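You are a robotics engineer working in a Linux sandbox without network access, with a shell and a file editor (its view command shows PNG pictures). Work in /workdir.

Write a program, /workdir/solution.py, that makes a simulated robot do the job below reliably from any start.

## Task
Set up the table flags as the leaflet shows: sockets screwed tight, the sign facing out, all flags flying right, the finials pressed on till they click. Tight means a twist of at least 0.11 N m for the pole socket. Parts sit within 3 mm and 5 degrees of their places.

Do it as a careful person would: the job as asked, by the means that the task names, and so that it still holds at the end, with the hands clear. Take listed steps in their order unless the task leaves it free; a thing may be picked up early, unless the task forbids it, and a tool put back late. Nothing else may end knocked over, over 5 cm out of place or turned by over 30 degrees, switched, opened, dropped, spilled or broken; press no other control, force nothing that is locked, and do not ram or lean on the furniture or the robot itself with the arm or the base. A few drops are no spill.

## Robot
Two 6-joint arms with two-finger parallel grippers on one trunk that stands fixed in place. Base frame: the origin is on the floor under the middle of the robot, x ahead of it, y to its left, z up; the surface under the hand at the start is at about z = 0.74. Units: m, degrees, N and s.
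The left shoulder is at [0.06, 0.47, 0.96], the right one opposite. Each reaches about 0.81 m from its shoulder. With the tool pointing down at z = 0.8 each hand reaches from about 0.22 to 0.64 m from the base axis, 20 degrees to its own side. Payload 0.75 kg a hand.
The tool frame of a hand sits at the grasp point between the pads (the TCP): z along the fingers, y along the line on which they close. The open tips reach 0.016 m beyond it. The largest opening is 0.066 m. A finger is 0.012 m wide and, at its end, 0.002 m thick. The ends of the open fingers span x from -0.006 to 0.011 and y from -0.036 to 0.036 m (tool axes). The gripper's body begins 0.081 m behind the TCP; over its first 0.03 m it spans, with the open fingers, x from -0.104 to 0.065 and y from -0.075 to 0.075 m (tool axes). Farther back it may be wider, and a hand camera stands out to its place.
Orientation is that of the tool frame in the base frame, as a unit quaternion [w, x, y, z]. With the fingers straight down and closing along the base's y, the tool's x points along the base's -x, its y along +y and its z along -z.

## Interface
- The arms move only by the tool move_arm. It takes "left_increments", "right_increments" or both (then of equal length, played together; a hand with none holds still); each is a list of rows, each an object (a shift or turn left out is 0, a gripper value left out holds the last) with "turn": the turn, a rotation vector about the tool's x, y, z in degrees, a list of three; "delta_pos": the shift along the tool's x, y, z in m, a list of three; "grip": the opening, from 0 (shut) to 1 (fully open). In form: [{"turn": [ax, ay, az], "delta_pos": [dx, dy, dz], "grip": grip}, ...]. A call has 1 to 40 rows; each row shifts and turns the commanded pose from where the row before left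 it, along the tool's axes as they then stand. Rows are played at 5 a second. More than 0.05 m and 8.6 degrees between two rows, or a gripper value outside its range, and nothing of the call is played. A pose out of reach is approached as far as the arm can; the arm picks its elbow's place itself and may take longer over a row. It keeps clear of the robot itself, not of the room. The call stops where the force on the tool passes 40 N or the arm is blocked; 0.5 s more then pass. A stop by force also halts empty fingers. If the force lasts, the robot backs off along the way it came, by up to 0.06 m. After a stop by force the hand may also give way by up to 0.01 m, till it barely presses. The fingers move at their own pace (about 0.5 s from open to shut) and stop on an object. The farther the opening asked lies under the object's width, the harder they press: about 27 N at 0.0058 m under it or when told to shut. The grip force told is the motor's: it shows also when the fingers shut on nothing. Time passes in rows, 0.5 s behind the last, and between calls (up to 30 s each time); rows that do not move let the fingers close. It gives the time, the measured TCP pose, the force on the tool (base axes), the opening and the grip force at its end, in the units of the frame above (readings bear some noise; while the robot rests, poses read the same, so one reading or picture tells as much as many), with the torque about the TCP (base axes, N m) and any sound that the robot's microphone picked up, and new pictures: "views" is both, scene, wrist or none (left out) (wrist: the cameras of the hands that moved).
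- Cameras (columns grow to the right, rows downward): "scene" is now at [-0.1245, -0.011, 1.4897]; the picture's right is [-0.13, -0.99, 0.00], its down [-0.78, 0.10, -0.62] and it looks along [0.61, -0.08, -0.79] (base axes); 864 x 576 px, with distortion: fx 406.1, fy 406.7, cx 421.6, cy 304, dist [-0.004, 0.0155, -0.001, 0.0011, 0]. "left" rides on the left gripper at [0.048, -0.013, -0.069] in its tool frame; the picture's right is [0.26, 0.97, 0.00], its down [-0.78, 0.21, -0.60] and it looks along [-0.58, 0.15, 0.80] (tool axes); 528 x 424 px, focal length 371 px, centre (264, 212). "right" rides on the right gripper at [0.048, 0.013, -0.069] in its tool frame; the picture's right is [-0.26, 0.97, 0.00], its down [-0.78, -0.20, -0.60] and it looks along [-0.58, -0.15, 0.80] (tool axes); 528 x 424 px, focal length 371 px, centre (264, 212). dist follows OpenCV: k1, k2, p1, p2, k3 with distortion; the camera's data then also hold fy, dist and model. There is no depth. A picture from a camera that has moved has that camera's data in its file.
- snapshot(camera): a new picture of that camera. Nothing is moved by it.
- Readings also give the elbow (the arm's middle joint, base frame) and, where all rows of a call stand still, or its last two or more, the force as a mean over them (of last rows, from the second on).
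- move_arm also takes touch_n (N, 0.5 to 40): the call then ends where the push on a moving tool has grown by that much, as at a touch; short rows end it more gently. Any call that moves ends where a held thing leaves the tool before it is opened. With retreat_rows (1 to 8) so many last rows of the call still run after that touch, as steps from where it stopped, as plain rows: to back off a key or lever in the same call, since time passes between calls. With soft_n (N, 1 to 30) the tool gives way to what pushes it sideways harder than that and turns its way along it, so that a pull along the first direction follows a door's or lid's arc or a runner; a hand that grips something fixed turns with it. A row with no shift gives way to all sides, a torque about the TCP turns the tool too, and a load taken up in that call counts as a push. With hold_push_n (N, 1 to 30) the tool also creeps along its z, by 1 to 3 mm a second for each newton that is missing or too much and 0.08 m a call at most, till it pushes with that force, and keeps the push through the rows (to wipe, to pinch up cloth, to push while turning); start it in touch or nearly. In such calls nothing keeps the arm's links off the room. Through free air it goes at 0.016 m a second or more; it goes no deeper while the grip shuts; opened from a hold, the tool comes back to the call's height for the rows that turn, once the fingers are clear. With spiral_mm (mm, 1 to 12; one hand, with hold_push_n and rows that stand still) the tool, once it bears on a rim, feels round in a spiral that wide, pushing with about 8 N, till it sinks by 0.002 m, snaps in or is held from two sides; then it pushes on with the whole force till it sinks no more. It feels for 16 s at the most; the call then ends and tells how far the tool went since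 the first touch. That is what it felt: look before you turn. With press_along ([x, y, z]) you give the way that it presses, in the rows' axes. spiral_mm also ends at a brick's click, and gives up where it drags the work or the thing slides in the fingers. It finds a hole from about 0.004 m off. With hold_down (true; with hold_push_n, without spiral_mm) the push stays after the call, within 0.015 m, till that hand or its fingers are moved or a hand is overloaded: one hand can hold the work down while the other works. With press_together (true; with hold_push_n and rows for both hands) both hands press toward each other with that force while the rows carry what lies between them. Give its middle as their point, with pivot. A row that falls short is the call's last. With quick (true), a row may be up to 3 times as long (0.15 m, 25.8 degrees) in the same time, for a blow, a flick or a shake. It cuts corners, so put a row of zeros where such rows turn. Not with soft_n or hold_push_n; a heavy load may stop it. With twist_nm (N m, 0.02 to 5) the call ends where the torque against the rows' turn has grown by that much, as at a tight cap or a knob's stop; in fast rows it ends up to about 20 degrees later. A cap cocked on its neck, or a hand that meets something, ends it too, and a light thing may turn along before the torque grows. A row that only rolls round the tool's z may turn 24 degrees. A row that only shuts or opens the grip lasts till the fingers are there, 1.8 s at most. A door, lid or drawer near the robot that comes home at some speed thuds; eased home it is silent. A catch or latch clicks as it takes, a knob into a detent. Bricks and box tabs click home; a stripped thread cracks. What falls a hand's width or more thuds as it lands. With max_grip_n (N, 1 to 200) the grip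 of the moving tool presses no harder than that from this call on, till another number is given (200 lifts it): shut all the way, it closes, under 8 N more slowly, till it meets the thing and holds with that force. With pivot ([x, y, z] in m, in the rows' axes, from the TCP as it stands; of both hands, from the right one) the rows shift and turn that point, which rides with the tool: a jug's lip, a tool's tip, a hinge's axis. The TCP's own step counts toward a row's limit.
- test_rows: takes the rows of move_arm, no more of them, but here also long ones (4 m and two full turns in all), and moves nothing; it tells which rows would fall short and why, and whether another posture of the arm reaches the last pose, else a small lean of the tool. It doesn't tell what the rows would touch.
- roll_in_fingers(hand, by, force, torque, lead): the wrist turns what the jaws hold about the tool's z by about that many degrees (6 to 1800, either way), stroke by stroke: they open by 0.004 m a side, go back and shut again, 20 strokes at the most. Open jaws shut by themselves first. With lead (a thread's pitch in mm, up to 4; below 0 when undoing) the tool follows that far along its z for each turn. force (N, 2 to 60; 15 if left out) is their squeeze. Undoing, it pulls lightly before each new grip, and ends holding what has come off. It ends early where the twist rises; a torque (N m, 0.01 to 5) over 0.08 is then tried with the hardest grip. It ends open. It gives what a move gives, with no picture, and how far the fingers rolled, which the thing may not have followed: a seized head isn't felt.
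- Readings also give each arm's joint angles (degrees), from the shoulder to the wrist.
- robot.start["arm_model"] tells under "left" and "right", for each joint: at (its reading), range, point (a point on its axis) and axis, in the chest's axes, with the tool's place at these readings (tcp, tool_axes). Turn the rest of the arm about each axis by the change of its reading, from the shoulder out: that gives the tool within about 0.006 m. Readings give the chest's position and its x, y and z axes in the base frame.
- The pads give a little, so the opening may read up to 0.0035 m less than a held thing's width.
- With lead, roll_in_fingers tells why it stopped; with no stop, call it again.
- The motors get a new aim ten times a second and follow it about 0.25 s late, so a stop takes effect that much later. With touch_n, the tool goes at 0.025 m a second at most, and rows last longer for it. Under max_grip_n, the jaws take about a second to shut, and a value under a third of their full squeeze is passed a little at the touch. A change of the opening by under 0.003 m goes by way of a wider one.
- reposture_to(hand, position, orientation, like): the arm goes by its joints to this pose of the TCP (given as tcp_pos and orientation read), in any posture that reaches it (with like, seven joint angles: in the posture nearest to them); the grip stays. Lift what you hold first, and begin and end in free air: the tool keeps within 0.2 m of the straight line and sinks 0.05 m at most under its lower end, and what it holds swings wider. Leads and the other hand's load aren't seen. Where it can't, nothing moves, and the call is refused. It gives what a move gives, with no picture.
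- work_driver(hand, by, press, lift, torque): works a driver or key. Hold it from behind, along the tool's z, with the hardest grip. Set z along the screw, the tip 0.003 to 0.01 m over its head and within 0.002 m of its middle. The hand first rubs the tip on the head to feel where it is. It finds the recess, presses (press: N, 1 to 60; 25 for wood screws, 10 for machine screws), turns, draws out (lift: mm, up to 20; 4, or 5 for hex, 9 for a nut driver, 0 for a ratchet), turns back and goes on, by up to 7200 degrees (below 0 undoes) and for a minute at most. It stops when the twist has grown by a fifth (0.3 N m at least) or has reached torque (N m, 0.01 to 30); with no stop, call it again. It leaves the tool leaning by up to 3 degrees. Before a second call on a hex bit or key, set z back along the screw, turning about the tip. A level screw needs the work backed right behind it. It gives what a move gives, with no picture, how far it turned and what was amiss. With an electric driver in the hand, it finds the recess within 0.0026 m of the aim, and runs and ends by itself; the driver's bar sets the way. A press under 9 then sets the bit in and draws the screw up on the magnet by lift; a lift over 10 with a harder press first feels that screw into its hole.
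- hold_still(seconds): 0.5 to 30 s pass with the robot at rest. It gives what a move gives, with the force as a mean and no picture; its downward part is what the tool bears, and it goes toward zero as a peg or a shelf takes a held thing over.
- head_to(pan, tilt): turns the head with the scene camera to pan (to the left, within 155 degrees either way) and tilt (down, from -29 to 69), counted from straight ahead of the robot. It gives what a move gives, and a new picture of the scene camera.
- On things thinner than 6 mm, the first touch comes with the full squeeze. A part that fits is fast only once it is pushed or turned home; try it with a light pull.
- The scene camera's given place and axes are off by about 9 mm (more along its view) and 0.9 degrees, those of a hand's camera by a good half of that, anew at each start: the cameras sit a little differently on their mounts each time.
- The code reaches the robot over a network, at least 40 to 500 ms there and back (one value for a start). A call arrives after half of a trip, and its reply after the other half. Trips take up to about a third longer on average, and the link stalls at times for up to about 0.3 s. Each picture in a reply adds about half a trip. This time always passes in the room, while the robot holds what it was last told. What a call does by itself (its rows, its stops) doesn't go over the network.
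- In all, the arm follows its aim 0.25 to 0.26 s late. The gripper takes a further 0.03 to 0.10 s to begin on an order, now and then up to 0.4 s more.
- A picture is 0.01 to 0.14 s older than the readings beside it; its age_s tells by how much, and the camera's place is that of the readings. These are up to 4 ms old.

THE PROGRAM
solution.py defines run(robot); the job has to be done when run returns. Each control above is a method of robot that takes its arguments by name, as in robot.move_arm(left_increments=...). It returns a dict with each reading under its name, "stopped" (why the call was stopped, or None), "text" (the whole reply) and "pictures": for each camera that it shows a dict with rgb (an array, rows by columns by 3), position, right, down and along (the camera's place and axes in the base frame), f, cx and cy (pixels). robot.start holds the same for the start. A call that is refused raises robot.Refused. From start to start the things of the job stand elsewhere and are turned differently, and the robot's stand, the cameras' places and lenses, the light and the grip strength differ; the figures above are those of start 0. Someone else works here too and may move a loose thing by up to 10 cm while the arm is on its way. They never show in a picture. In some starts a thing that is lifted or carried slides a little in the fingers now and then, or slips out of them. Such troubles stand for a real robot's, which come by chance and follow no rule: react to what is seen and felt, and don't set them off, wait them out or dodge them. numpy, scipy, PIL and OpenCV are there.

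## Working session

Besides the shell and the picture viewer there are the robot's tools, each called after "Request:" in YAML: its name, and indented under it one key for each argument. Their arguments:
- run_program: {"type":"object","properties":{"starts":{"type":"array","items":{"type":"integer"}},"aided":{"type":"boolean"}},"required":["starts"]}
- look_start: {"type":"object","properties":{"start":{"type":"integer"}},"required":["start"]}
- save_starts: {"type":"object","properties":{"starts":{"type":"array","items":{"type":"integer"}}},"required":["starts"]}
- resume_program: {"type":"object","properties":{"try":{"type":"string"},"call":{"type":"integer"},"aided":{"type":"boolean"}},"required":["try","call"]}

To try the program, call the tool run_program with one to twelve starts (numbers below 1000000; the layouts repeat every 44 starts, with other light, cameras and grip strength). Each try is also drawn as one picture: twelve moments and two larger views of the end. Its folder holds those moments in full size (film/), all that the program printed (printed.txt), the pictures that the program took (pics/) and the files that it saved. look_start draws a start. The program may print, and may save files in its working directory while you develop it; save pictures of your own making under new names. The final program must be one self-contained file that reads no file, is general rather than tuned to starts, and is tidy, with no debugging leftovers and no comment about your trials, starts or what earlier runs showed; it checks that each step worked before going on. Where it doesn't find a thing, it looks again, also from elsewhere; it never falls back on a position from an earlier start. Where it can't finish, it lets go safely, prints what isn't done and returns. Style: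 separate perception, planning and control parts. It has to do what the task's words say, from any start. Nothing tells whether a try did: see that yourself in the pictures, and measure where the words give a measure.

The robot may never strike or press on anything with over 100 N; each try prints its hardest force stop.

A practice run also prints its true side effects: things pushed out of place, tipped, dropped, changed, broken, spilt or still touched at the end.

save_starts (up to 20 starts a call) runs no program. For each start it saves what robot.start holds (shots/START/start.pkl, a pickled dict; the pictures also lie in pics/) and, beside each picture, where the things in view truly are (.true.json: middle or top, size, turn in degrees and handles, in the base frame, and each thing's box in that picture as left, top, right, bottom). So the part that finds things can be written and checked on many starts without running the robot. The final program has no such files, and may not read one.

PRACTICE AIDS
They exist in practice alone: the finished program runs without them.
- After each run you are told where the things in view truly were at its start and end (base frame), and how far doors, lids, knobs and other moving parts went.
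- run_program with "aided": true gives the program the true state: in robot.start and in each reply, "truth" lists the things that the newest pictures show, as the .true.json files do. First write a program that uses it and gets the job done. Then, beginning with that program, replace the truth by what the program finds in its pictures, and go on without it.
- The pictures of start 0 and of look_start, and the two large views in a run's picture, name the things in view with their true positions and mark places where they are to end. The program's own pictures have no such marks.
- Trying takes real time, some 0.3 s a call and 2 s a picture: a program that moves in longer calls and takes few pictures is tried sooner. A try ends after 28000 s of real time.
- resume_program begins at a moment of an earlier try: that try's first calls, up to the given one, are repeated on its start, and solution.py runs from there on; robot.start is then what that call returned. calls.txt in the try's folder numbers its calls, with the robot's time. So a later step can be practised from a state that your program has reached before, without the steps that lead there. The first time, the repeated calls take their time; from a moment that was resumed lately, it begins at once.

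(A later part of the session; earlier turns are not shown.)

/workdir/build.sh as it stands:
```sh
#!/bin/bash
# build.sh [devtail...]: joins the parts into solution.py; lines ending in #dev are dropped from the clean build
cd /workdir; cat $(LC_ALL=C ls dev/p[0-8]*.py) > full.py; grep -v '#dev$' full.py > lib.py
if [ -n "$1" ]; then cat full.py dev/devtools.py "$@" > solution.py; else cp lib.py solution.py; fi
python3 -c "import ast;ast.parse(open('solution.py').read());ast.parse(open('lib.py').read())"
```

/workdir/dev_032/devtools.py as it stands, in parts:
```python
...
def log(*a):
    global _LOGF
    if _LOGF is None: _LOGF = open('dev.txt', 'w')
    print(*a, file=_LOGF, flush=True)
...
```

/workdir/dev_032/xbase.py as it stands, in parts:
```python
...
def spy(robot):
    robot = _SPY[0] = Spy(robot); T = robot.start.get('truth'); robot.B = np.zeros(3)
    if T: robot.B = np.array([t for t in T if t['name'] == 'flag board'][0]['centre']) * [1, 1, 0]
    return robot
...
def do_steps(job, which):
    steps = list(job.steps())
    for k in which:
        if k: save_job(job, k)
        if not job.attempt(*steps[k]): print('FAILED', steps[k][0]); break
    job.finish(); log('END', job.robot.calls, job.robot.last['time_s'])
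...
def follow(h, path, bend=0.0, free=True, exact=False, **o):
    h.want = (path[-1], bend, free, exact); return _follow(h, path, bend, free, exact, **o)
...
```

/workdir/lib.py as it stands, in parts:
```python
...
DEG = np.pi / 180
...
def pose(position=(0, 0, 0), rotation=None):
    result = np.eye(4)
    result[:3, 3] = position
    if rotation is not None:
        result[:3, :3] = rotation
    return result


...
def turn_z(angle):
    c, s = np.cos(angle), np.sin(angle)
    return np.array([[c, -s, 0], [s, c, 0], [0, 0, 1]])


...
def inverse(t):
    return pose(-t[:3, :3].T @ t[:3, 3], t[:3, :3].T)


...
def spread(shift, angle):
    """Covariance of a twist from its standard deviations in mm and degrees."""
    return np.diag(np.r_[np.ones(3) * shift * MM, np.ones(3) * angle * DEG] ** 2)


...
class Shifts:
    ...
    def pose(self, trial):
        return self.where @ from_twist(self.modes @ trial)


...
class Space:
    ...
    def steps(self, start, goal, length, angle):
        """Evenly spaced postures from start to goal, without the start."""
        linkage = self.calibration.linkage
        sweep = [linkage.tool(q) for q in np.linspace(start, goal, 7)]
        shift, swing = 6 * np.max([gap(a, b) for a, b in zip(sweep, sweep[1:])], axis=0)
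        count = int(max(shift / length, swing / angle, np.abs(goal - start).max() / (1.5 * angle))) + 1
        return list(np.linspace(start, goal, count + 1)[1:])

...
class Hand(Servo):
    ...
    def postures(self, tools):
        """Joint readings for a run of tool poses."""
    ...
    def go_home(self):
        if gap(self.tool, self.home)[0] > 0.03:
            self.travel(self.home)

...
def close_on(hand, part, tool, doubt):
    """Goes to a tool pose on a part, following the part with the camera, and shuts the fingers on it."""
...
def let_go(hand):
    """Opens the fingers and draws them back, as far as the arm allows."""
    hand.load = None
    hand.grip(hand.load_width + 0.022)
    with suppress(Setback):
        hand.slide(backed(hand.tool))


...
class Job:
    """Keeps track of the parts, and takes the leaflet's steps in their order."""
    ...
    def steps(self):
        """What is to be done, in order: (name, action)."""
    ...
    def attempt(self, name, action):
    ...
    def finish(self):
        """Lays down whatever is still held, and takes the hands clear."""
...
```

Request:
run_program:
  starts: [0,1,2,6,9,27]
  aided: true

```text
start 0: the program ran to its end; ended at 213 s after 104 calls; force stops 0; side effects: none; picture: runs/034_start0/film.png
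truly, at the start (base frame, m): flag pole middle [0.538, 0.08, 0.839], turned -90.0 degrees; teal flag middle [0.388, -0.467, 0.784], turned -90.0 degrees; flag pole middle [0.538, 0.142, 0.839], turned -90.0 degrees; orange flag middle [0.538, -0.468, 0.784], turned -90.0 degrees; flag pole middle [0.538, 0.204, 0.839], turned -90.0 degrees; purple flag middle [0.463, -0.467, 0.784], turned -90.0 degrees; welcome sign middle [0.353, -0.23, 0.766], turned -90.0 degrees; pole socket middle [0.427, 0.06, 0.77], turned 111.0 degrees; ball finial middle [0.362, 0.061, 0.763], turned -112.0 degrees; pole socket middle [0.424, 0.126, 0.77], turned 178.0 degrees; ball finial middle [0.289, 0.105, 0.763], turned 13.0 degrees; pole socket middle [0.412, 0.21, 0.77], turned -109.0 degrees; ball finial middle [0.355, 0.237, 0.763], turned -111.0 degrees; flag board middle [0.438, -0.15, 0.759], turned -90.0 degrees; flag plinth middle [0.498, -0.15, 0.765], turned -90.0 degrees
truly, at the end (base frame, m): flag pole middle [0.442, -0.07, 0.756], turned 6.0 degrees; teal flag middle [0.388, -0.467, 0.784], turned -90.0 degrees; flag pole middle [0.538, 0.142, 0.839], turned -90.0 degrees; orange flag middle [0.538, -0.468, 0.784], turned -90.0 degrees; flag pole middle [0.538, 0.204, 0.839], turned -90.0 degrees; purple flag middle [0.463, -0.467, 0.784], turned -90.0 degrees; welcome sign middle [0.353, -0.23, 0.766], turned -90.0 degrees; pole socket middle [0.427, 0.06, 0.77], turned 111.0 degrees; ball finial middle [0.362, 0.061, 0.763], turned -112.0 degrees; pole socket middle [0.424, 0.126, 0.77], turned 178.0 degrees; ball finial middle [0.289, 0.105, 0.763], turned 13.0 degrees; pole socket middle [0.412, 0.21, 0.77], turned -109.0 degrees; ball finial middle [0.355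, 0.237, 0.763], turned -111.0 degrees; flag board middle [0.438, -0.15, 0.759], turned -90.0 degrees; flag plinth middle [0.498, -0.15, 0.765], turned -90.0 degrees
again: neither hand can bring the pole to its place
again: neither hand can bring the pole to its place
again: neither hand can bring the pole to its place
again: neither hand can bring the pole to its place
again: neither hand can bring the pole to its place

start 1: the program ran to its end; ended at 135 s after 79 calls; force stops 0; side effects: flag pole0 is still touched; picture: runs/034_start1/film.png
truly, at the start (base frame, m): flag pole middle [0.538, 0.23, 0.839], turned -90.0 degrees; teal flag middle [0.388, -0.317, 0.784], turned -90.0 degrees; flag pole middle [0.538, 0.292, 0.839], turned -90.0 degrees; orange flag middle [0.538, -0.318, 0.784], turned -90.0 degrees; flag pole middle [0.538, 0.354, 0.839], turned -90.0 degrees; purple flag middle [0.463, -0.317, 0.784], turned -90.0 degrees; welcome sign middle [0.353, -0.08, 0.766], turned -90.0 degrees; pole socket middle [0.418, 0.176, 0.77], turned 7.0 degrees; ball finial middle [0.32, 0.239, 0.763], turned -143.0 degrees; pole socket middle [0.483, 0.319, 0.77], turned 34.0 degrees; ball finial middle [0.384, 0.272, 0.763], turned 57.0 degrees; pole socket middle [0.456, 0.404, 0.77], turned -12.0 degrees; ball finial middle [0.444, 0.456, 0.754], turned 150.0 degrees; flag board middle [0.438, 0.0, 0.759], turned -90.0 degrees; flag plinth middle [0.498, 0.0, 0.765], turned -90.0 degrees
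truly, at the end (base frame, m): flag pole middle [0.513, 0.001, 0.917], turned 33.0 degrees; teal flag middle [0.388, -0.317, 0.784], turned -90.0 degrees; flag pole middle [0.538, 0.292, 0.839], turned -90.0 degrees; orange flag middle [0.538, -0.318, 0.784], turned -90.0 degrees; flag pole middle [0.538, 0.354, 0.839], turned -90.0 degrees; purple flag middle [0.463, -0.317, 0.784], turned -90.0 degrees; welcome sign middle [0.353, -0.08, 0.766], turned -90.0 degrees; pole socket middle [0.418, 0.176, 0.77], turned 7.0 degrees; ball finial middle [0.32, 0.239, 0.763], turned -143.0 degrees; pole socket middle [0.483, 0.319, 0.77], turned 34.0 degrees; ball finial middle [0.384, 0.272, 0.763], turned 57.0 degrees; pole socket middle [0.456, 0.404, 0.77], turned -12.0 degrees; ball finial middle [0.444, 0.456, 0.754], turned 150.0 degrees; flag plinth middle [0.498, 0.0, 0.765], turned -90.0 degrees; flag board middle [0.438, 0.0, 0.759], turned -90.0 degrees; flag leaflet middle [0.739, 0.02, 0.873], turned -83.0 degrees
held again

start 2: the program ran to its end; ended at 138 s after 81 calls; force stops 0; side effects: flag pole0 is still touched; picture: runs/034_start2/film.png
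truly, at the start (base frame, m): flag pole middle [0.488, 0.28, 0.839], turned -90.0 degrees; teal flag middle [0.338, -0.267, 0.784], turned -90.0 degrees; flag pole middle [0.488, 0.342, 0.839], turned -90.0 degrees; orange flag middle [0.488, -0.267, 0.784], turned -90.0 degrees; flag pole middle [0.488, 0.404, 0.839], turned -90.0 degrees; purple flag middle [0.413, -0.267, 0.784], turned -90.0 degrees; welcome sign middle [0.303, -0.03, 0.766], turned -90.0 degrees; pole socket middle [0.448, 0.262, 0.77], turned 43.0 degrees; ball finial middle [0.303, 0.28, 0.763], turned -90.0 degrees; pole socket middle [0.421, 0.345, 0.77], turned 86.0 degrees; ball finial middle [0.335, 0.314, 0.763], turned -51.0 degrees; pole socket middle [0.454, 0.513, 0.761], turned -141.0 degrees; ball finial middle [0.335, 0.44, 0.763], turned 103.0 degrees; flag plinth middle [0.448, 0.05, 0.765], turned -90.0 degrees; flag board middle [0.388, 0.05, 0.759], turned -90.0 degrees; flag leaflet middle [0.712, 0.102, 0.873], turned -82.0 degrees
truly, at the end (base frame, m): flag pole middle [0.46, 0.046, 0.915], turned -39.0 degrees; teal flag middle [0.338, -0.267, 0.784], turned -90.0 degrees; flag pole middle [0.488, 0.342, 0.839], turned -90.0 degrees; orange flag middle [0.488, -0.267, 0.784], turned -90.0 degrees; flag pole middle [0.488, 0.404, 0.839], turned -90.0 degrees; purple flag middle [0.413, -0.267, 0.784], turned -90.0 degrees; welcome sign middle [0.303, -0.03, 0.766], turned -90.0 degrees; pole socket middle [0.448, 0.262, 0.77], turned 43.0 degrees; ball finial middle [0.303, 0.28, 0.763], turned -90.0 degrees; pole socket middle [0.421, 0.345, 0.77], turned 86.0 degrees; ball finial middle [0.335, 0.314, 0.763], turned -51.0 degrees; pole socket middle [0.454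, 0.513, 0.761], turned -141.0 degrees; ball finial middle [0.335, 0.44, 0.763], turned 103.0 degrees; flag plinth middle [0.448, 0.05, 0.765], turned -90.0 degrees; flag board middle [0.388, 0.05, 0.759], turned -90.0 degrees; flag leaflet middle [0.712, 0.102, 0.873], turned -82.0 degrees
held again

start 6: the program ran to its end; ended at 147 s after 84 calls; force stops 0; side effects: flag pole0 is still touched; picture: runs/034_start6/film.png
truly, at the start (base frame, m): flag pole middle [0.588, 0.18, 0.839], turned -90.0 degrees; teal flag middle [0.438, -0.367, 0.784], turned -90.0 degrees; flag pole middle [0.588, 0.242, 0.839], turned -90.0 degrees; orange flag middle [0.588, -0.368, 0.784], turned -90.0 degrees; flag pole middle [0.588, 0.304, 0.839], turned -90.0 degrees; purple flag middle [0.513, -0.368, 0.784], turned -90.0 degrees; welcome sign middle [0.403, -0.13, 0.766], turned -90.0 degrees; pole socket middle [0.461, 0.188, 0.77], turned 39.0 degrees; ball finial middle [0.33, 0.169, 0.763], turned 132.0 degrees; pole socket middle [0.503, 0.263, 0.77], turned 42.0 degrees; ball finial middle [0.443, 0.232, 0.763], turned -23.0 degrees; pole socket middle [0.519, 0.317, 0.77], turned -113.0 degrees; ball finial middle [0.434, 0.29, 0.763], turned 32.0 degrees; flag board middle [0.488, -0.05, 0.759], turned -90.0 degrees; flag plinth middle [0.548, -0.05, 0.765], turned -90.0 degrees
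truly, at the end (base frame, m): flag pole middle [0.562, -0.05, 0.915], turned -65.0 degrees; teal flag middle [0.438, -0.367, 0.784], turned -90.0 degrees; flag pole middle [0.588, 0.242, 0.839], turned -90.0 degrees; orange flag middle [0.588, -0.368, 0.784], turned -90.0 degrees; flag pole middle [0.588, 0.304, 0.839], turned -90.0 degrees; purple flag middle [0.513, -0.368, 0.784], turned -90.0 degrees; welcome sign middle [0.403, -0.13, 0.766], turned -90.0 degrees; pole socket middle [0.461, 0.188, 0.77], turned 39.0 degrees; ball finial middle [0.33, 0.169, 0.763], turned 132.0 degrees; pole socket middle [0.503, 0.263, 0.77], turned 42.0 degrees; ball finial middle [0.443, 0.232, 0.763], turned -23.0 degrees; pole socket middle [0.519, 0.317, 0.77], turned -113.0 degrees; ball finial middle [0.434, 0.29, 0.763], turned 32.0 degrees; flag plinth middle [0.548, -0.05, 0.765], turned -90.0 degrees; flag board middle [0.488, -0.05, 0.759], turned -90.0 degrees; flag leaflet middle [0.813, -0.055, 0.873], turned -88.0 degrees
held again

start 9: the program ran to its end; ended at 183 s after 97 calls; force stops 0; side effects: flag pole0 is still touched; picture: runs/034_start9/film.png
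truly, at the start (base frame, m): flag pole middle [0.488, 0.13, 0.839], turned -90.0 degrees; teal flag middle [0.338, -0.417, 0.784], turned -90.0 degrees; flag pole middle [0.488, 0.192, 0.839], turned -90.0 degrees; orange flag middle [0.488, -0.417, 0.784], turned -90.0 degrees; flag pole middle [0.488, 0.254, 0.839], turned -90.0 degrees; purple flag middle [0.413, -0.417, 0.784], turned -90.0 degrees; welcome sign middle [0.303, -0.18, 0.766], turned -90.0 degrees; pole socket middle [0.356, 0.112, 0.77], turned -70.0 degrees; ball finial middle [0.283, 0.109, 0.763], turned 61.0 degrees; pole socket middle [0.437, 0.163, 0.77], turned -61.0 degrees; ball finial middle [0.295, 0.219, 0.763], turned -136.0 degrees; pole socket middle [0.455, 0.307, 0.77], turned -43.0 degrees; ball finial middle [0.329, 0.279, 0.763], turned -41.0 degrees; flag board middle [0.388, -0.1, 0.759], turned -90.0 degrees; flag plinth middle [0.448, -0.1, 0.765], turned -90.0 degrees
truly, at the end (base frame, m): flag pole middle [0.466, -0.101, 0.914], turned 31.0 degrees; teal flag middle [0.338, -0.417, 0.784], turned -90.0 degrees; flag pole middle [0.488, 0.192, 0.839], turned -90.0 degrees; orange flag middle [0.488, -0.418, 0.784], turned -90.0 degrees; flag pole middle [0.488, 0.254, 0.839], turned -90.0 degrees; purple flag middle [0.413, -0.417, 0.784], turned -90.0 degrees; welcome sign middle [0.303, -0.18, 0.766], turned -90.0 degrees; pole socket middle [0.356, 0.112, 0.77], turned -70.0 degrees; ball finial middle [0.283, 0.109, 0.763], turned 61.0 degrees; pole socket middle [0.437, 0.163, 0.77], turned -61.0 degrees; ball finial middle [0.295, 0.219, 0.763], turned -136.0 degrees; pole socket middle [0.455, 0.307, 0.77], turned -43.0 degrees; ball finial middle [0.329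, 0.279, 0.763], turned -41.0 degrees; flag plinth middle [0.448, -0.1, 0.765], turned -90.0 degrees; flag board middle [0.388, -0.1, 0.759], turned -90.0 degrees; flag leaflet middle [0.701, -0.139, 0.873], turned -101.0 degrees
held again

start 27: the program ran to its end; ended at 136 s after 79 calls; force stops 0; side effects: flag pole0 is still touched; picture: runs/034_start27/film.png
truly, at the start (base frame, m): flag pole middle [0.588, 0.23, 0.839], turned -90.0 degrees; teal flag middle [0.438, -0.317, 0.784], turned -90.0 degrees; flag pole middle [0.588, 0.292, 0.839], turned -90.0 degrees; orange flag middle [0.588, -0.318, 0.784], turned -90.0 degrees; flag pole middle [0.588, 0.354, 0.839], turned -90.0 degrees; purple flag middle [0.513, -0.318, 0.784], turned -90.0 degrees; welcome sign middle [0.403, -0.08, 0.766], turned -90.0 degrees; pole socket middle [0.498, 0.247, 0.77], turned 86.0 degrees; ball finial middle [0.427, 0.255, 0.763], turned -155.0 degrees; pole socket middle [0.549, 0.306, 0.77], turned -123.0 degrees; ball finial middle [0.358, 0.283, 0.763], turned -113.0 degrees; pole socket middle [0.404, 0.435, 0.761], turned 105.0 degrees; ball finial middle [0.391, 0.336, 0.763], turned 102.0 degrees; flag board middle [0.488, 0.0, 0.759], turned -90.0 degrees; flag plinth middle [0.548, 0.0, 0.765], turned -90.0 degrees
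truly, at the end (base frame, m): flag pole middle [0.561, -0.001, 0.91], turned 43.0 degrees; teal flag middle [0.438, -0.317, 0.784], turned -90.0 degrees; flag pole middle [0.588, 0.292, 0.839], turned -90.0 degrees; orange flag middle [0.588, -0.318, 0.784], turned -90.0 degrees; flag pole middle [0.588, 0.354, 0.839], turned -90.0 degrees; purple flag middle [0.513, -0.318, 0.784], turned -90.0 degrees; welcome sign middle [0.403, -0.08, 0.766], turned -90.0 degrees; ball finial middle [0.427, 0.255, 0.763], turned -155.0 degrees; pole socket middle [0.549, 0.306, 0.77], turned -123.0 degrees; ball finial middle [0.358, 0.283, 0.763], turned -113.0 degrees; flag plinth middle [0.548, 0.0, 0.765], turned -90.0 degrees; flag board middle [0.488, 0.0, 0.759], turned -90.0 degrees; flag leaflet middle [0.806, -0.054, 0.873], turned -79.0 degrees
held again
```

```bash
cd /workdir && cat > dev/x14.py <<'EOF'
RECORD = False
PEEK = True
def flags_now(job):
    job.robot.snapshot(camera='scene')
    log('FLAGS', [(t['name'][:6], t['yaw'], t['tilt']) for t in job.robot.truth if t['name'].endswith(' flag')])
def run(robot):
    global plan_swing
    job = Job(spy(robot))
    do_steps(job, range(len(list(job.steps()))))
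    flags_now(job)
    if len(job.fitted) < 13: return
    def mis():
        fin = job.fitted['finial', 1]
        hand, tool = plan_swing(job.hands, fin)
        if not hand: print('no finial swing'); return
        hand.other.go_home(); close_on(hand, replace(fin), tool, spread(2.5, 1.5))
        hand.follow(hand.postures([hand.held @ pose(rotation=turn_z(k * 3 * DEG)) @ inverse(hand.in_hand) for k in (1, 2, 3)]), free=False)
        let_go(hand); hand.go_home()
    job.attempt('mis', mis); flags_now(job)
    old = plan_swing
    plan_swing = lambda hands, part: (None, None) if part is job.fitted['flag', 1] else old(hands, part)
    job.attempt('trim again', job.trim_flags); job.finish(); flags_now(job)
    log('END2', job.robot.calls, job.robot.last['time_s'])
EOF
./build.sh dev/xbase.py dev/x14.py; cp -r dev dev_035; cat summ.sh
```

```text
#!/bin/bash
# summ.sh NNN: short summary of each start of a run
for d in /workdir/runs/$1_*; do echo "== $(basename $d) $(grep ^END $d/dev.txt) | probes $(grep -c '^    probe' $d/dev.txt) | tries $(awk '/^STEP/{if(n>1)printf "%s:%d ",s,n; n=0; s=$4 $5} /^    depth/{n++} END{if(n>1)printf "%s:%d",s,n}' $d/dev.txt) | yaw $(grep '  flag yaw' $d/dev.txt | awk '{printf "%s ",$3}')"; grep -E "heard" $d/dev.txt | grep -v snap | cut -c1-100 | head -3; done
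```

Request:
run_program:
  starts: [88,90,106,100,112,115,121,126,123,98,130,120]
  aided: true

```text
start 88: the program ran to its end; ended at 1872 s after 1204 calls; force stops 0; side effects: none; picture: runs/035_start88/film.png
truly, at the start (base frame, m): flag pole middle [0.538, 0.08, 0.839], turned -90.0 degrees; teal flag middle [0.388, -0.467, 0.784], turned -90.0 degrees; flag pole middle [0.538, 0.142, 0.839], turned -90.0 degrees; orange flag middle [0.538, -0.468, 0.784], turned -90.0 degrees; flag pole middle [0.538, 0.204, 0.839], turned -90.0 degrees; purple flag middle [0.463, -0.467, 0.784], turned -90.0 degrees; welcome sign middle [0.353, -0.23, 0.766], turned -90.0 degrees; pole socket middle [0.427, 0.06, 0.77], turned 111.0 degrees; ball finial middle [0.362, 0.061, 0.763], turned -112.0 degrees; pole socket middle [0.424, 0.126, 0.77], turned 178.0 degrees; ball finial middle [0.289, 0.105, 0.763], turned 13.0 degrees; pole socket middle [0.412, 0.21, 0.77], turned -109.0 degrees; ball finial middle [0.355, 0.237, 0.763], turned -111.0 degrees; flag board middle [0.438, -0.15, 0.759], turned -90.0 degrees; flag plinth middle [0.498, -0.15, 0.765], turned -90.0 degrees
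truly, at the end (base frame, m): flag pole middle [0.511, -0.278, 0.876], turned -27.0 degrees; teal flag middle [0.51, -0.081, 0.915], turned -92.0 degrees; flag pole middle [0.512, -0.152, 0.876], turned 93.0 degrees; orange flag middle [0.512, -0.205, 0.916], turned -90.0 degrees; flag pole middle [0.511, -0.028, 0.876], turned -158.0 degrees; purple flag middle [0.513, -0.331, 0.916], turned -89.0 degrees; welcome sign middle [0.467, -0.151, 0.788], turned -90.0 degrees; pole socket middle [0.511, -0.275, 0.792], turned 5.0 degrees; ball finial middle [0.512, -0.281, 0.973], turned -153.0 degrees; pole socket middle [0.511, -0.15, 0.792], turned 173.0 degrees; ball finial middle [0.512, -0.154, 0.973], turned -48.0 degrees; pole socket middle [0.511, -0.025, 0.792], turned -159.0 degrees; ball finial middle [0.512, -0.031, 0.973], turned 150.0 degrees; flag board middle [0.438, -0.15, 0.759], turned -90.0 degrees; flag plinth middle [0.497, -0.15, 0.765], turned -90.0 degrees
putting the right socket on: the socket is not where it was

start 90: the program ran to its end; ended at 2046 s after 1137 calls; force stops 0; side effects: none; picture: runs/035_start90/film.png
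truly, at the start (base frame, m): flag pole middle [0.488, 0.28, 0.839], turned -90.0 degrees; teal flag middle [0.338, -0.267, 0.784], turned -90.0 degrees; flag pole middle [0.488, 0.342, 0.839], turned -90.0 degrees; orange flag middle [0.488, -0.267, 0.784], turned -90.0 degrees; flag pole middle [0.488, 0.404, 0.839], turned -90.0 degrees; purple flag middle [0.413, -0.267, 0.784], turned -90.0 degrees; welcome sign middle [0.303, -0.03, 0.766], turned -90.0 degrees; pole socket middle [0.448, 0.262, 0.77], turned 43.0 degrees; ball finial middle [0.303, 0.28, 0.763], turned -90.0 degrees; pole socket middle [0.421, 0.345, 0.77], turned 86.0 degrees; ball finial middle [0.335, 0.314, 0.763], turned -51.0 degrees; pole socket middle [0.454, 0.514, 0.761], turned -141.0 degrees; ball finial middle [0.335, 0.44, 0.763], turned 103.0 degrees; flag board middle [0.388, 0.05, 0.759], turned -90.0 degrees; flag plinth middle [0.448, 0.05, 0.765], turned -90.0 degrees; flag leaflet middle [0.712, 0.102, 0.873], turned -82.0 degrees
truly, at the end (base frame, m): flag pole middle [0.462, -0.077, 0.876], turned -161.0 degrees; teal flag middle [0.462, 0.12, 0.916], turned -90.0 degrees; flag pole middle [0.463, 0.048, 0.876], turned -122.0 degrees; orange flag middle [0.462, -0.005, 0.916], turned -90.0 degrees; flag pole middle [0.462, 0.173, 0.876], turned -121.0 degrees; purple flag middle [0.461, -0.131, 0.916], turned -90.0 degrees; welcome sign middle [0.419, 0.051, 0.788], turned -90.0 degrees; pole socket middle [0.463, -0.075, 0.792], turned -41.0 degrees; ball finial middle [0.462, -0.08, 0.973], turned 150.0 degrees; pole socket middle [0.463, 0.05, 0.792], turned -3.0 degrees; ball finial middle [0.462, 0.045, 0.973], turned -140.0 degrees; pole socket middle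 [0.463, 0.175, 0.792], turned 169.0 degrees; ball finial middle [0.462, 0.171, 0.973], turned -6.0 degrees; white lead middle [0.494, -0.54, 0.743]; white plug middle [0.585, -0.504, 0.747], turned -90.0 degrees

start 106: the program ran to its end; ended at 1629 s after 1069 calls; force stops 0; side effects: none; picture: runs/035_start106/film.png
truly, at the start (base frame, m): flag pole middle [0.488, 0.23, 0.839], turned -90.0 degrees; teal flag middle [0.338, -0.317, 0.784], turned -90.0 degrees; flag pole middle [0.488, 0.292, 0.839], turned -90.0 degrees; orange flag middle [0.488, -0.317, 0.784], turned -90.0 degrees; flag pole middle [0.488, 0.354, 0.839], turned -90.0 degrees; purple flag middle [0.413, -0.317, 0.784], turned -90.0 degrees; welcome sign middle [0.303, -0.08, 0.766], turned -90.0 degrees; pole socket middle [0.383, 0.23, 0.77], turned -90.0 degrees; ball finial middle [0.296, 0.193, 0.763], turned 161.0 degrees; pole socket middle [0.423, 0.373, 0.77], turned -170.0 degrees; ball finial middle [0.28, 0.28, 0.763], turned -147.0 degrees; pole socket middle [0.383, 0.465, 0.761], turned 161.0 degrees; ball finial middle [0.257, 0.408, 0.763], turned -14.0 degrees; flag board middle [0.388, 0.0, 0.759], turned -90.0 degrees; flag plinth middle [0.448, 0.0, 0.765], turned -90.0 degrees; flag leaflet middle [0.691, 0.037, 0.873], turned -91.0 degrees
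truly, at the end (base frame, m): flag pole middle [0.461, -0.126, 0.876], turned 143.0 degrees; teal flag middle [0.46, 0.071, 0.916], turned -92.0 degrees; flag pole middle [0.461, -0.001, 0.876], turned 114.0 degrees; orange flag middle [0.461, -0.054, 0.916], turned -90.0 degrees; flag pole middle [0.461, 0.124, 0.876], turned -134.0 degrees; purple flag middle [0.46, -0.179, 0.916], turned -91.0 degrees; welcome sign middle [0.417, 0.002, 0.788], turned -90.0 degrees; pole socket middle [0.461, -0.124, 0.792], turned -179.0 degrees; ball finial middle [0.461, -0.128, 0.973], turned 111.0 degrees; pole socket middle [0.462, 0.126, 0.792], turned -169.0 degrees; ball finial middle [0.461, -0.003, 0.973], turned -85.0 degrees; pole socket middle [0.461, 0.001, 0.792], turned -179.0 degrees; ball finial middle [0.461, 0.121, 0.973], turned 65.0 degrees; white lead middle [0.494, -0.59, 0.743]

start 100: the program ran to its end; ended at 1879 s after 1149 calls; force stops 0; side effects: none; picture: runs/035_start100/film.png
truly, at the start (base frame, m): flag pole middle [0.538, 0.18, 0.839], turned -90.0 degrees; teal flag middle [0.388, -0.367, 0.784], turned -90.0 degrees; flag pole middle [0.538, 0.242, 0.839], turned -90.0 degrees; orange flag middle [0.538, -0.367, 0.784], turned -90.0 degrees; flag pole middle [0.538, 0.304, 0.839], turned -90.0 degrees; purple flag middle [0.463, -0.367, 0.784], turned -90.0 degrees; welcome sign middle [0.353, -0.13, 0.766], turned -90.0 degrees; pole socket middle [0.498, 0.196, 0.77], turned 77.0 degrees; ball finial middle [0.384, 0.15, 0.763], turned -35.0 degrees; pole socket middle [0.493, 0.251, 0.77], turned -61.0 degrees; ball finial middle [0.347, 0.224, 0.763], turned -7.0 degrees; pole socket middle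 [0.47, 0.325, 0.77], turned 94.0 degrees; ball finial middle [0.296, 0.283, 0.763], turned -77.0 degrees; flag board middle [0.438, -0.05, 0.759], turned -90.0 degrees; flag plinth middle [0.498, -0.05, 0.765], turned -90.0 degrees
truly, at the end (base frame, m): flag pole middle [0.513, -0.176, 0.876], turned -116.0 degrees; teal flag middle [0.509, 0.021, 0.916], turned -90.0 degrees; flag pole middle [0.511, -0.051, 0.876], turned -167.0 degrees; orange flag middle [0.512, -0.104, 0.916], turned -89.0 degrees; flag pole middle [0.51, 0.074, 0.876], turned -131.0 degrees; purple flag middle [0.513, -0.23, 0.916], turned -89.0 degrees; welcome sign middle [0.467, -0.05, 0.788], turned -89.0 degrees; pole socket middle [0.512, -0.175, 0.792], turned -17.0 degrees; ball finial middle [0.513, -0.179, 0.973], turned -75.0 degrees; pole socket middle [0.511, -0.05, 0.792], turned -151.0 degrees; ball finial middle [0.511, -0.053, 0.973], turned -106.0 degrees; pole socket middle [0.51, 0.075, 0.792], turned 34.0 degrees; ball finial middle [0.51, 0.072, 0.973], turned -158.0 degrees

start 112: the program ran to its end; ended at 1997 s after 1298 calls; force stops 0; side effects: none; picture: runs/035_start112/film.png
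truly, at the start (base frame, m): flag pole middle [0.588, 0.18, 0.839], turned -90.0 degrees; teal flag middle [0.438, -0.367, 0.784], turned -90.0 degrees; flag pole middle [0.588, 0.242, 0.839], turned -90.0 degrees; orange flag middle [0.588, -0.367, 0.784], turned -90.0 degrees; flag pole middle [0.588, 0.304, 0.839], turned -90.0 degrees; purple flag middle [0.513, -0.367, 0.784], turned -90.0 degrees; welcome sign middle [0.403, -0.13, 0.766], turned -90.0 degrees; pole socket middle [0.499, 0.187, 0.77], turned -128.0 degrees; ball finial middle [0.411, 0.138, 0.763], turned 59.0 degrees; pole socket middle [0.481, 0.234, 0.77], turned -177.0 degrees; ball finial middle [0.305, 0.241, 0.754], turned -47.0 degrees; pole socket middle [0.442, 0.306, 0.77], turned -86.0 degrees; ball finial middle [0.365, 0.404, 0.754], turned 64.0 degrees; flag board middle [0.488, -0.05, 0.759], turned -90.0 degrees; flag plinth middle [0.548, -0.05, 0.765], turned -90.0 degrees
truly, at the end (base frame, m): flag pole middle [0.557, -0.179, 0.876], turned 101.0 degrees; teal flag middle [0.56, 0.017, 0.915], turned -93.0 degrees; flag pole middle [0.56, -0.053, 0.876], turned -171.0 degrees; orange flag middle [0.557, -0.107, 0.916], turned -92.0 degrees; flag pole middle [0.563, 0.071, 0.876], turned -64.0 degrees; purple flag middle [0.556, -0.233, 0.916], turned -92.0 degrees; welcome sign middle [0.516, -0.051, 0.788], turned -91.0 degrees; pole socket middle [0.557, -0.176, 0.792], turned -169.0 degrees; ball finial middle [0.558, -0.182, 0.973], turned 35.0 degrees; pole socket middle [0.56, -0.052, 0.792], turned -115.0 degrees; ball finial middle [0.563, 0.068, 0.973], turned 45.0 degrees; pole socket middle [0.563, 0.073, 0.792], turned -64.0 degrees; ball finial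 middle [0.559, -0.056, 0.973], turned 62.0 degrees

start 115: the program ran to its end; ended at 2136 s after 1255 calls; force stops 0; side effects: none; picture: runs/035_start115/film.png
truly, at the start (base frame, m): flag pole middle [0.588, 0.23, 0.839], turned -90.0 degrees; teal flag middle [0.438, -0.317, 0.784], turned -90.0 degrees; flag pole middle [0.588, 0.292, 0.839], turned -90.0 degrees; orange flag middle [0.588, -0.318, 0.784], turned -90.0 degrees; flag pole middle [0.588, 0.354, 0.839], turned -90.0 degrees; purple flag middle [0.513, -0.318, 0.784], turned -90.0 degrees; welcome sign middle [0.403, -0.08, 0.766], turned -90.0 degrees; pole socket middle [0.498, 0.247, 0.77], turned 86.0 degrees; ball finial middle [0.427, 0.255, 0.763], turned -155.0 degrees; pole socket middle [0.549, 0.306, 0.77], turned -123.0 degrees; ball finial middle [0.358, 0.283, 0.763], turned -113.0 degrees; pole socket middle [0.404, 0.435, 0.761], turned 105.0 degrees; ball finial middle [0.391, 0.336, 0.763], turned 102.0 degrees; flag board middle [0.488, 0.0, 0.759], turned -90.0 degrees; flag plinth middle [0.548, 0.0, 0.765], turned -90.0 degrees
truly, at the end (base frame, m): flag pole middle [0.561, -0.127, 0.876], turned 86.0 degrees; teal flag middle [0.559, 0.07, 0.916], turned -91.0 degrees; flag pole middle [0.56, -0.003, 0.876], turned -170.0 degrees; orange flag middle [0.56, -0.056, 0.916], turned -90.0 degrees; flag pole middle [0.56, 0.123, 0.876], turned -145.0 degrees; purple flag middle [0.559, -0.18, 0.916], turned -92.0 degrees; welcome sign middle [0.517, -0.001, 0.788], turned -89.0 degrees; pole socket middle [0.561, -0.125, 0.792], turned 47.0 degrees; ball finial middle [0.561, -0.129, 0.973], turned 135.0 degrees; pole socket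 middle [0.561, 0.0, 0.792], turned 131.0 degrees; ball finial middle [0.56, -0.005, 0.973], turned 144.0 degrees; pole socket middle [0.56, 0.125, 0.792], turned 25.0 degrees; ball finial middle [0.56, 0.121, 0.973], turned 21.0 degrees

start 121: the program ran to its end; ended at 2265 s after 1296 calls; force stops 0; side effects: none; picture: runs/035_start121/film.png
truly, at the start (base frame, m): flag pole middle [0.588, 0.23, 0.839], turned -90.0 degrees; teal flag middle [0.438, -0.317, 0.784], turned -90.0 degrees; flag pole middle [0.588, 0.292, 0.839], turned -90.0 degrees; orange flag middle [0.588, -0.317, 0.784], turned -90.0 degrees; flag pole middle [0.588, 0.354, 0.839], turned -90.0 degrees; purple flag middle [0.513, -0.317, 0.784], turned -90.0 degrees; welcome sign middle [0.403, -0.08, 0.766], turned -90.0 degrees; pole socket middle [0.529, 0.188, 0.77], turned -1.0 degrees; ball finial middle [0.412, 0.255, 0.763], turned 147.0 degrees; pole socket middle [0.518, 0.276, 0.77], turned 31.0 degrees; ball finial middle [0.403, 0.292, 0.763], turned -90.0 degrees; pole socket middle [0.436, 0.333, 0.77], turned -45.0 degrees; ball finial middle [0.348, 0.314, 0.763], turned -58.0 degrees; flag board middle [0.488, 0.0, 0.759], turned -90.0 degrees; flag plinth middle [0.548, 0.0, 0.765], turned -90.0 degrees
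truly, at the end (base frame, m): flag pole middle [0.559, -0.129, 0.876], turned -144.0 degrees; teal flag middle [0.561, 0.068, 0.916], turned -91.0 degrees; flag pole middle [0.56, -0.004, 0.876], turned -170.0 degrees; orange flag middle [0.559, -0.058, 0.916], turned -91.0 degrees; flag pole middle [0.561, 0.121, 0.876], turned 31.0 degrees; purple flag middle [0.559, -0.183, 0.916], turned -90.0 degrees; welcome sign middle [0.516, -0.001, 0.788], turned -91.0 degrees; pole socket middle [0.559, -0.127, 0.792], turned 8.0 degrees; ball finial middle [0.559, -0.132, 0.973], turned 150.0 degrees; pole socket middle [0.56, -0.002, 0.792], turned -50.0 degrees; ball finial middle [0.56, -0.007, 0.973], turned -19.0 degrees; pole socket middle [0.561, 0.123, 0.792], turned -80.0 degrees; ball finial middle [0.561, 0.119, 0.973], turned -8.0 degrees
putting the left socket on: the socket slipped out of the left hand
putting the left socket on: the socket slipped out of the left hand

start 126: the program ran to its end; ended at 1855 s after 1080 calls; force stops 0; side effects: none; picture: runs/035_start126/film.png
truly, at the start (base frame, m): flag pole middle [0.538, 0.28, 0.839], turned -90.0 degrees; teal flag middle [0.388, -0.267, 0.784], turned -90.0 degrees; flag pole middle [0.538, 0.342, 0.839], turned -90.0 degrees; orange flag middle [0.538, -0.268, 0.784], turned -90.0 degrees; flag pole middle [0.538, 0.404, 0.839], turned -90.0 degrees; purple flag middle [0.463, -0.267, 0.784], turned -90.0 degrees; welcome sign middle [0.353, -0.03, 0.766], turned -90.0 degrees; pole socket middle [0.471, 0.272, 0.77], turned 127.0 degrees; ball finial middle [0.392, 0.299, 0.763], turned 119.0 degrees; pole socket middle [0.476, 0.353, 0.77], turned 119.0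 degrees; ball finial middle [0.314, 0.389, 0.763], turned -109.0 degrees; pole socket middle [0.379, 0.509, 0.761], turned 25.0 degrees; ball finial middle [0.321, 0.425, 0.763], turned 92.0 degrees; flag board middle [0.438, 0.05, 0.759], turned -90.0 degrees; flag plinth middle [0.498, 0.05, 0.765], turned -90.0 degrees; flag leaflet middle [0.733, 0.089, 0.873], turned -92.0 degrees
truly, at the end (base frame, m): flag pole middle [0.51, -0.077, 0.876], turned 141.0 degrees; teal flag middle [0.509, 0.121, 0.916], turned -92.0 degrees; flag pole middle [0.511, 0.049, 0.876], turned 109.0 degrees; orange flag middle [0.511, -0.004, 0.916], turned -90.0 degrees; flag pole middle [0.511, 0.174, 0.876], turned -122.0 degrees; purple flag middle [0.509, -0.131, 0.915], turned -92.0 degrees; welcome sign middle [0.467, 0.051, 0.788], turned -90.0 degrees; pole socket middle [0.511, -0.074, 0.792], turned 21.0 degrees; ball finial middle [0.51, -0.08, 0.973], turned -172.0 degrees; pole socket middle [0.511, 0.051, 0.792], turned 115.0 degrees; ball finial middle [0.511, 0.046, 0.973], turned -59.0 degrees; pole socket middle [0.511, 0.176, 0.792], turned -15.0 degrees; ball finial middle [0.511, 0.172, 0.973], turned 132.0 degrees; white lead middle [0.544, -0.54, 0.743]

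start 123: the program ran to its end; ended at 1935 s after 1082 calls; force stops 0; side effects: none; picture: runs/035_start123/film.png
truly, at the start (base frame, m): flag pole middle [0.488, 0.13, 0.839], turned -90.0 degrees; teal flag middle [0.338, -0.417, 0.784], turned -90.0 degrees; flag pole middle [0.488, 0.192, 0.839], turned -90.0 degrees; orange flag middle [0.488, -0.417, 0.784], turned -90.0 degrees; flag pole middle [0.488, 0.254, 0.839], turned -90.0 degrees; purple flag middle [0.413, -0.417, 0.784], turned -90.0 degrees; welcome sign middle [0.303, -0.18, 0.766], turned -90.0 degrees; pole socket middle [0.367, 0.113, 0.77], turned -95.0 degrees; ball finial middle [0.294, 0.09, 0.763], turned -29.0 degrees; pole socket middle [0.45, 0.174, 0.77], turned -114.0 degrees; ball finial middle [0.334, 0.181, 0.763], turned 151.0 degrees; pole socket middle [0.444, 0.276, 0.77], turned -144.0 degrees; ball finial middle [0.265, 0.271, 0.763], turned 54.0 degrees; flag board middle [0.388, -0.1, 0.759], turned -90.0 degrees; flag plinth middle [0.448, -0.1, 0.765], turned -90.0 degrees; flag leaflet middle [0.678, -0.159, 0.873], turned -92.0 degrees
truly, at the end (base frame, m): flag pole middle [0.459, -0.227, 0.876], turned -10.0 degrees; teal flag middle [0.46, -0.031, 0.915], turned -89.0 degrees; flag pole middle [0.459, -0.102, 0.876], turned -177.0 degrees; orange flag middle [0.459, -0.156, 0.916], turned -90.0 degrees; flag pole middle [0.46, 0.023, 0.876], turned -123.0 degrees; purple flag middle [0.458, -0.281, 0.915], turned -90.0 degrees; welcome sign middle [0.415, -0.1, 0.788], turned -91.0 degrees; pole socket middle [0.459, -0.225, 0.792], turned -100.0 degrees; ball finial middle [0.458, -0.23, 0.973], turned -78.0 degrees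; pole socket middle [0.459, -0.1, 0.792], turned 153.0 degrees; ball finial middle [0.459, -0.105, 0.973], turned 122.0 degrees; pole socket middle [0.46, 0.025, 0.792], turned 88.0 degrees; ball finial middle [0.46, 0.02, 0.973], turned 114.0 degrees

start 98: the program ran to its end; ended at 1820 s after 1075 calls; force stops 0; side effects: none; picture: runs/035_start98/film.png
truly, at the start (base frame, m): flag pole middle [0.438, 0.23, 0.839], turned -90.0 degrees; teal flag middle [0.288, -0.317, 0.784], turned -90.0 degrees; flag pole middle [0.438, 0.292, 0.839], turned -90.0 degrees; orange flag middle [0.438, -0.317, 0.784], turned -90.0 degrees; flag pole middle [0.438, 0.354, 0.839], turned -90.0 degrees; purple flag middle [0.363, -0.317, 0.784], turned -90.0 degrees; welcome sign middle [0.253, -0.08, 0.766], turned -90.0 degrees; pole socket middle [0.309, 0.194, 0.77], turned 95.0 degrees; ball finial middle [0.225, 0.253, 0.763], turned 40.0 degrees; pole socket middle [0.39, 0.323, 0.77], turned 72.0 degrees; ball finial middle [0.217, 0.309, 0.763], turned 5.0 degrees; pole socket middle [0.379, 0.398, 0.77], turned 121.0 degrees; ball finial middle [0.289, 0.346, 0.763], turned -107.0 degrees; flag board middle [0.338, 0.0, 0.759], turned -90.0 degrees; flag plinth middle [0.398, 0.0, 0.765], turned -90.0 degrees; flag leaflet middle [0.659, -0.048, 0.873], turned -101.0 degrees
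truly, at the end (base frame, m): flag pole middle [0.412, -0.128, 0.876], turned -175.0 degrees; teal flag middle [0.412, 0.069, 0.916], turned -90.0 degrees; flag pole middle [0.413, -0.003, 0.876], turned -114.0 degrees; orange flag middle [0.413, -0.056, 0.916], turned -90.0 degrees; flag pole middle [0.412, 0.123, 0.876], turned -109.0 degrees; purple flag middle [0.41, -0.182, 0.915], turned -91.0 degrees; welcome sign middle [0.368, -0.001, 0.788], turned -90.0 degrees; pole socket middle [0.412, -0.126, 0.792], turned 124.0 degrees; ball finial middle [0.412, -0.131, 0.973], turned 129.0 degrees; pole socket middle [0.412, -0.001, 0.792], turned -22.0 degrees; ball finial middle [0.413, -0.006, 0.973], turned 106.0 degrees; pole socket middle [0.412, 0.124, 0.792], turned 81.0 degrees; ball finial middle [0.412, 0.12, 0.973], turned 173.0 degrees; white lead middle [0.444, -0.59, 0.743]; white plug middle [0.535, -0.554, 0.747], turned -90.0 degrees

start 130: the program ran to its end; ended at 2569 s after 1503 calls; force stops 0; side effects: none; picture: runs/035_start130/film.png
truly, at the start (base frame, m): flag pole middle [0.638, 0.18, 0.839], turned -90.0 degrees; teal flag middle [0.488, -0.367, 0.784], turned -90.0 degrees; flag pole middle [0.638, 0.242, 0.839], turned -90.0 degrees; orange flag middle [0.638, -0.367, 0.784], turned -90.0 degrees; flag pole middle [0.638, 0.304, 0.839], turned -90.0 degrees; purple flag middle [0.563, -0.367, 0.784], turned -90.0 degrees; welcome sign middle [0.453, -0.13, 0.766], turned -90.0 degrees; pole socket middle [0.509, 0.137, 0.77], turned 156.0 degrees; ball finial middle [0.363, 0.12, 0.748], turned 91.0 degrees; pole socket middle [0.533, 0.242, 0.77], turned -90.0 degrees; ball finial middle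 [0.38, 0.205, 0.763], turned -90.0 degrees; pole socket middle [0.517, 0.291, 0.77], turned -18.0 degrees; ball finial middle [0.469, 0.338, 0.763], turned 141.0 degrees; flag board middle [0.538, -0.05, 0.759], turned -90.0 degrees; flag plinth middle [0.598, -0.05, 0.765], turned -90.0 degrees
truly, at the end (base frame, m): flag pole middle [0.609, -0.177, 0.876], turned -141.0 degrees; teal flag middle [0.607, 0.019, 0.916], turned -90.0 degrees; flag pole middle [0.608, -0.052, 0.876], turned 169.0 degrees; orange flag middle [0.608, -0.105, 0.916], turned -90.0 degrees; flag pole middle [0.607, 0.072, 0.876], turned -156.0 degrees; purple flag middle [0.608, -0.23, 0.916], turned -91.0 degrees; welcome sign middle [0.564, -0.051, 0.788], turned -89.0 degrees; pole socket middle [0.609, -0.175, 0.792], turned 117.0 degrees; ball finial middle [0.608, 0.069, 0.973], turned -123.0 degrees; pole socket middle [0.608, -0.05, 0.792], turned -112.0 degrees; ball finial middle [0.609, -0.179, 0.973], turned -170.0 degrees; pole socket middle [0.606, 0.075, 0.792], turned -67.0 degrees; ball finial middle [0.608, -0.054, 0.973], turned 22.0 degrees
putting the middle flag on: the flag could not be passed on

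start 120: the program ran to its end; ended at 1978 s after 1118 calls; force stops 0; side effects: none; picture: runs/035_start120/film.png
truly, at the start (base frame, m): flag pole middle [0.538, 0.13, 0.839], turned -90.0 degrees; teal flag middle [0.388, -0.417, 0.784], turned -90.0 degrees; flag pole middle [0.538, 0.192, 0.839], turned -90.0 degrees; orange flag middle [0.538, -0.418, 0.784], turned -90.0 degrees; flag pole middle [0.538, 0.254, 0.839], turned -90.0 degrees; purple flag middle [0.463, -0.417, 0.784], turned -90.0 degrees; welcome sign middle [0.353, -0.18, 0.766], turned -90.0 degrees; pole socket middle [0.486, 0.108, 0.77], turned -180.0 degrees; ball finial middle [0.34, 0.169, 0.763], turned 54.0 degrees; pole socket middle [0.415, 0.205, 0.77], turned -139.0 degrees; ball finial middle [0.3, 0.199, 0.763], turned 139.0 degrees; pole socket middle [0.395, 0.285, 0.77], turned -116.0 degrees; ball finial middle [0.287, 0.246, 0.763], turned 91.0 degrees; flag board middle [0.438, -0.1, 0.759], turned -90.0 degrees; flag plinth middle [0.498, -0.1, 0.765], turned -90.0 degrees
truly, at the end (base frame, m): flag pole middle [0.51, -0.228, 0.876], turned -124.0 degrees; teal flag middle [0.509, -0.031, 0.916], turned -91.0 degrees; flag pole middle [0.51, -0.103, 0.876], turned 171.0 degrees; orange flag middle [0.51, -0.156, 0.916], turned -90.0 degrees; flag pole middle [0.51, 0.023, 0.876], turned -55.0 degrees; purple flag middle [0.508, -0.281, 0.916], turned -92.0 degrees; welcome sign middle [0.466, -0.101, 0.788], turned -90.0 degrees; pole socket middle [0.51, -0.226, 0.792], turned 79.0 degrees; ball finial middle [0.509, -0.23, 0.973], turned 13.0 degrees; pole socket middle [0.511, 0.024, 0.792], turned -127.0 degrees; ball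 finial middle [0.51, -0.106, 0.973], turned 69.0 degrees; pole socket middle [0.51, -0.101, 0.792], turned -159.0 degrees; ball finial middle [0.51, 0.02, 0.973], turned 161.0 degrees
```

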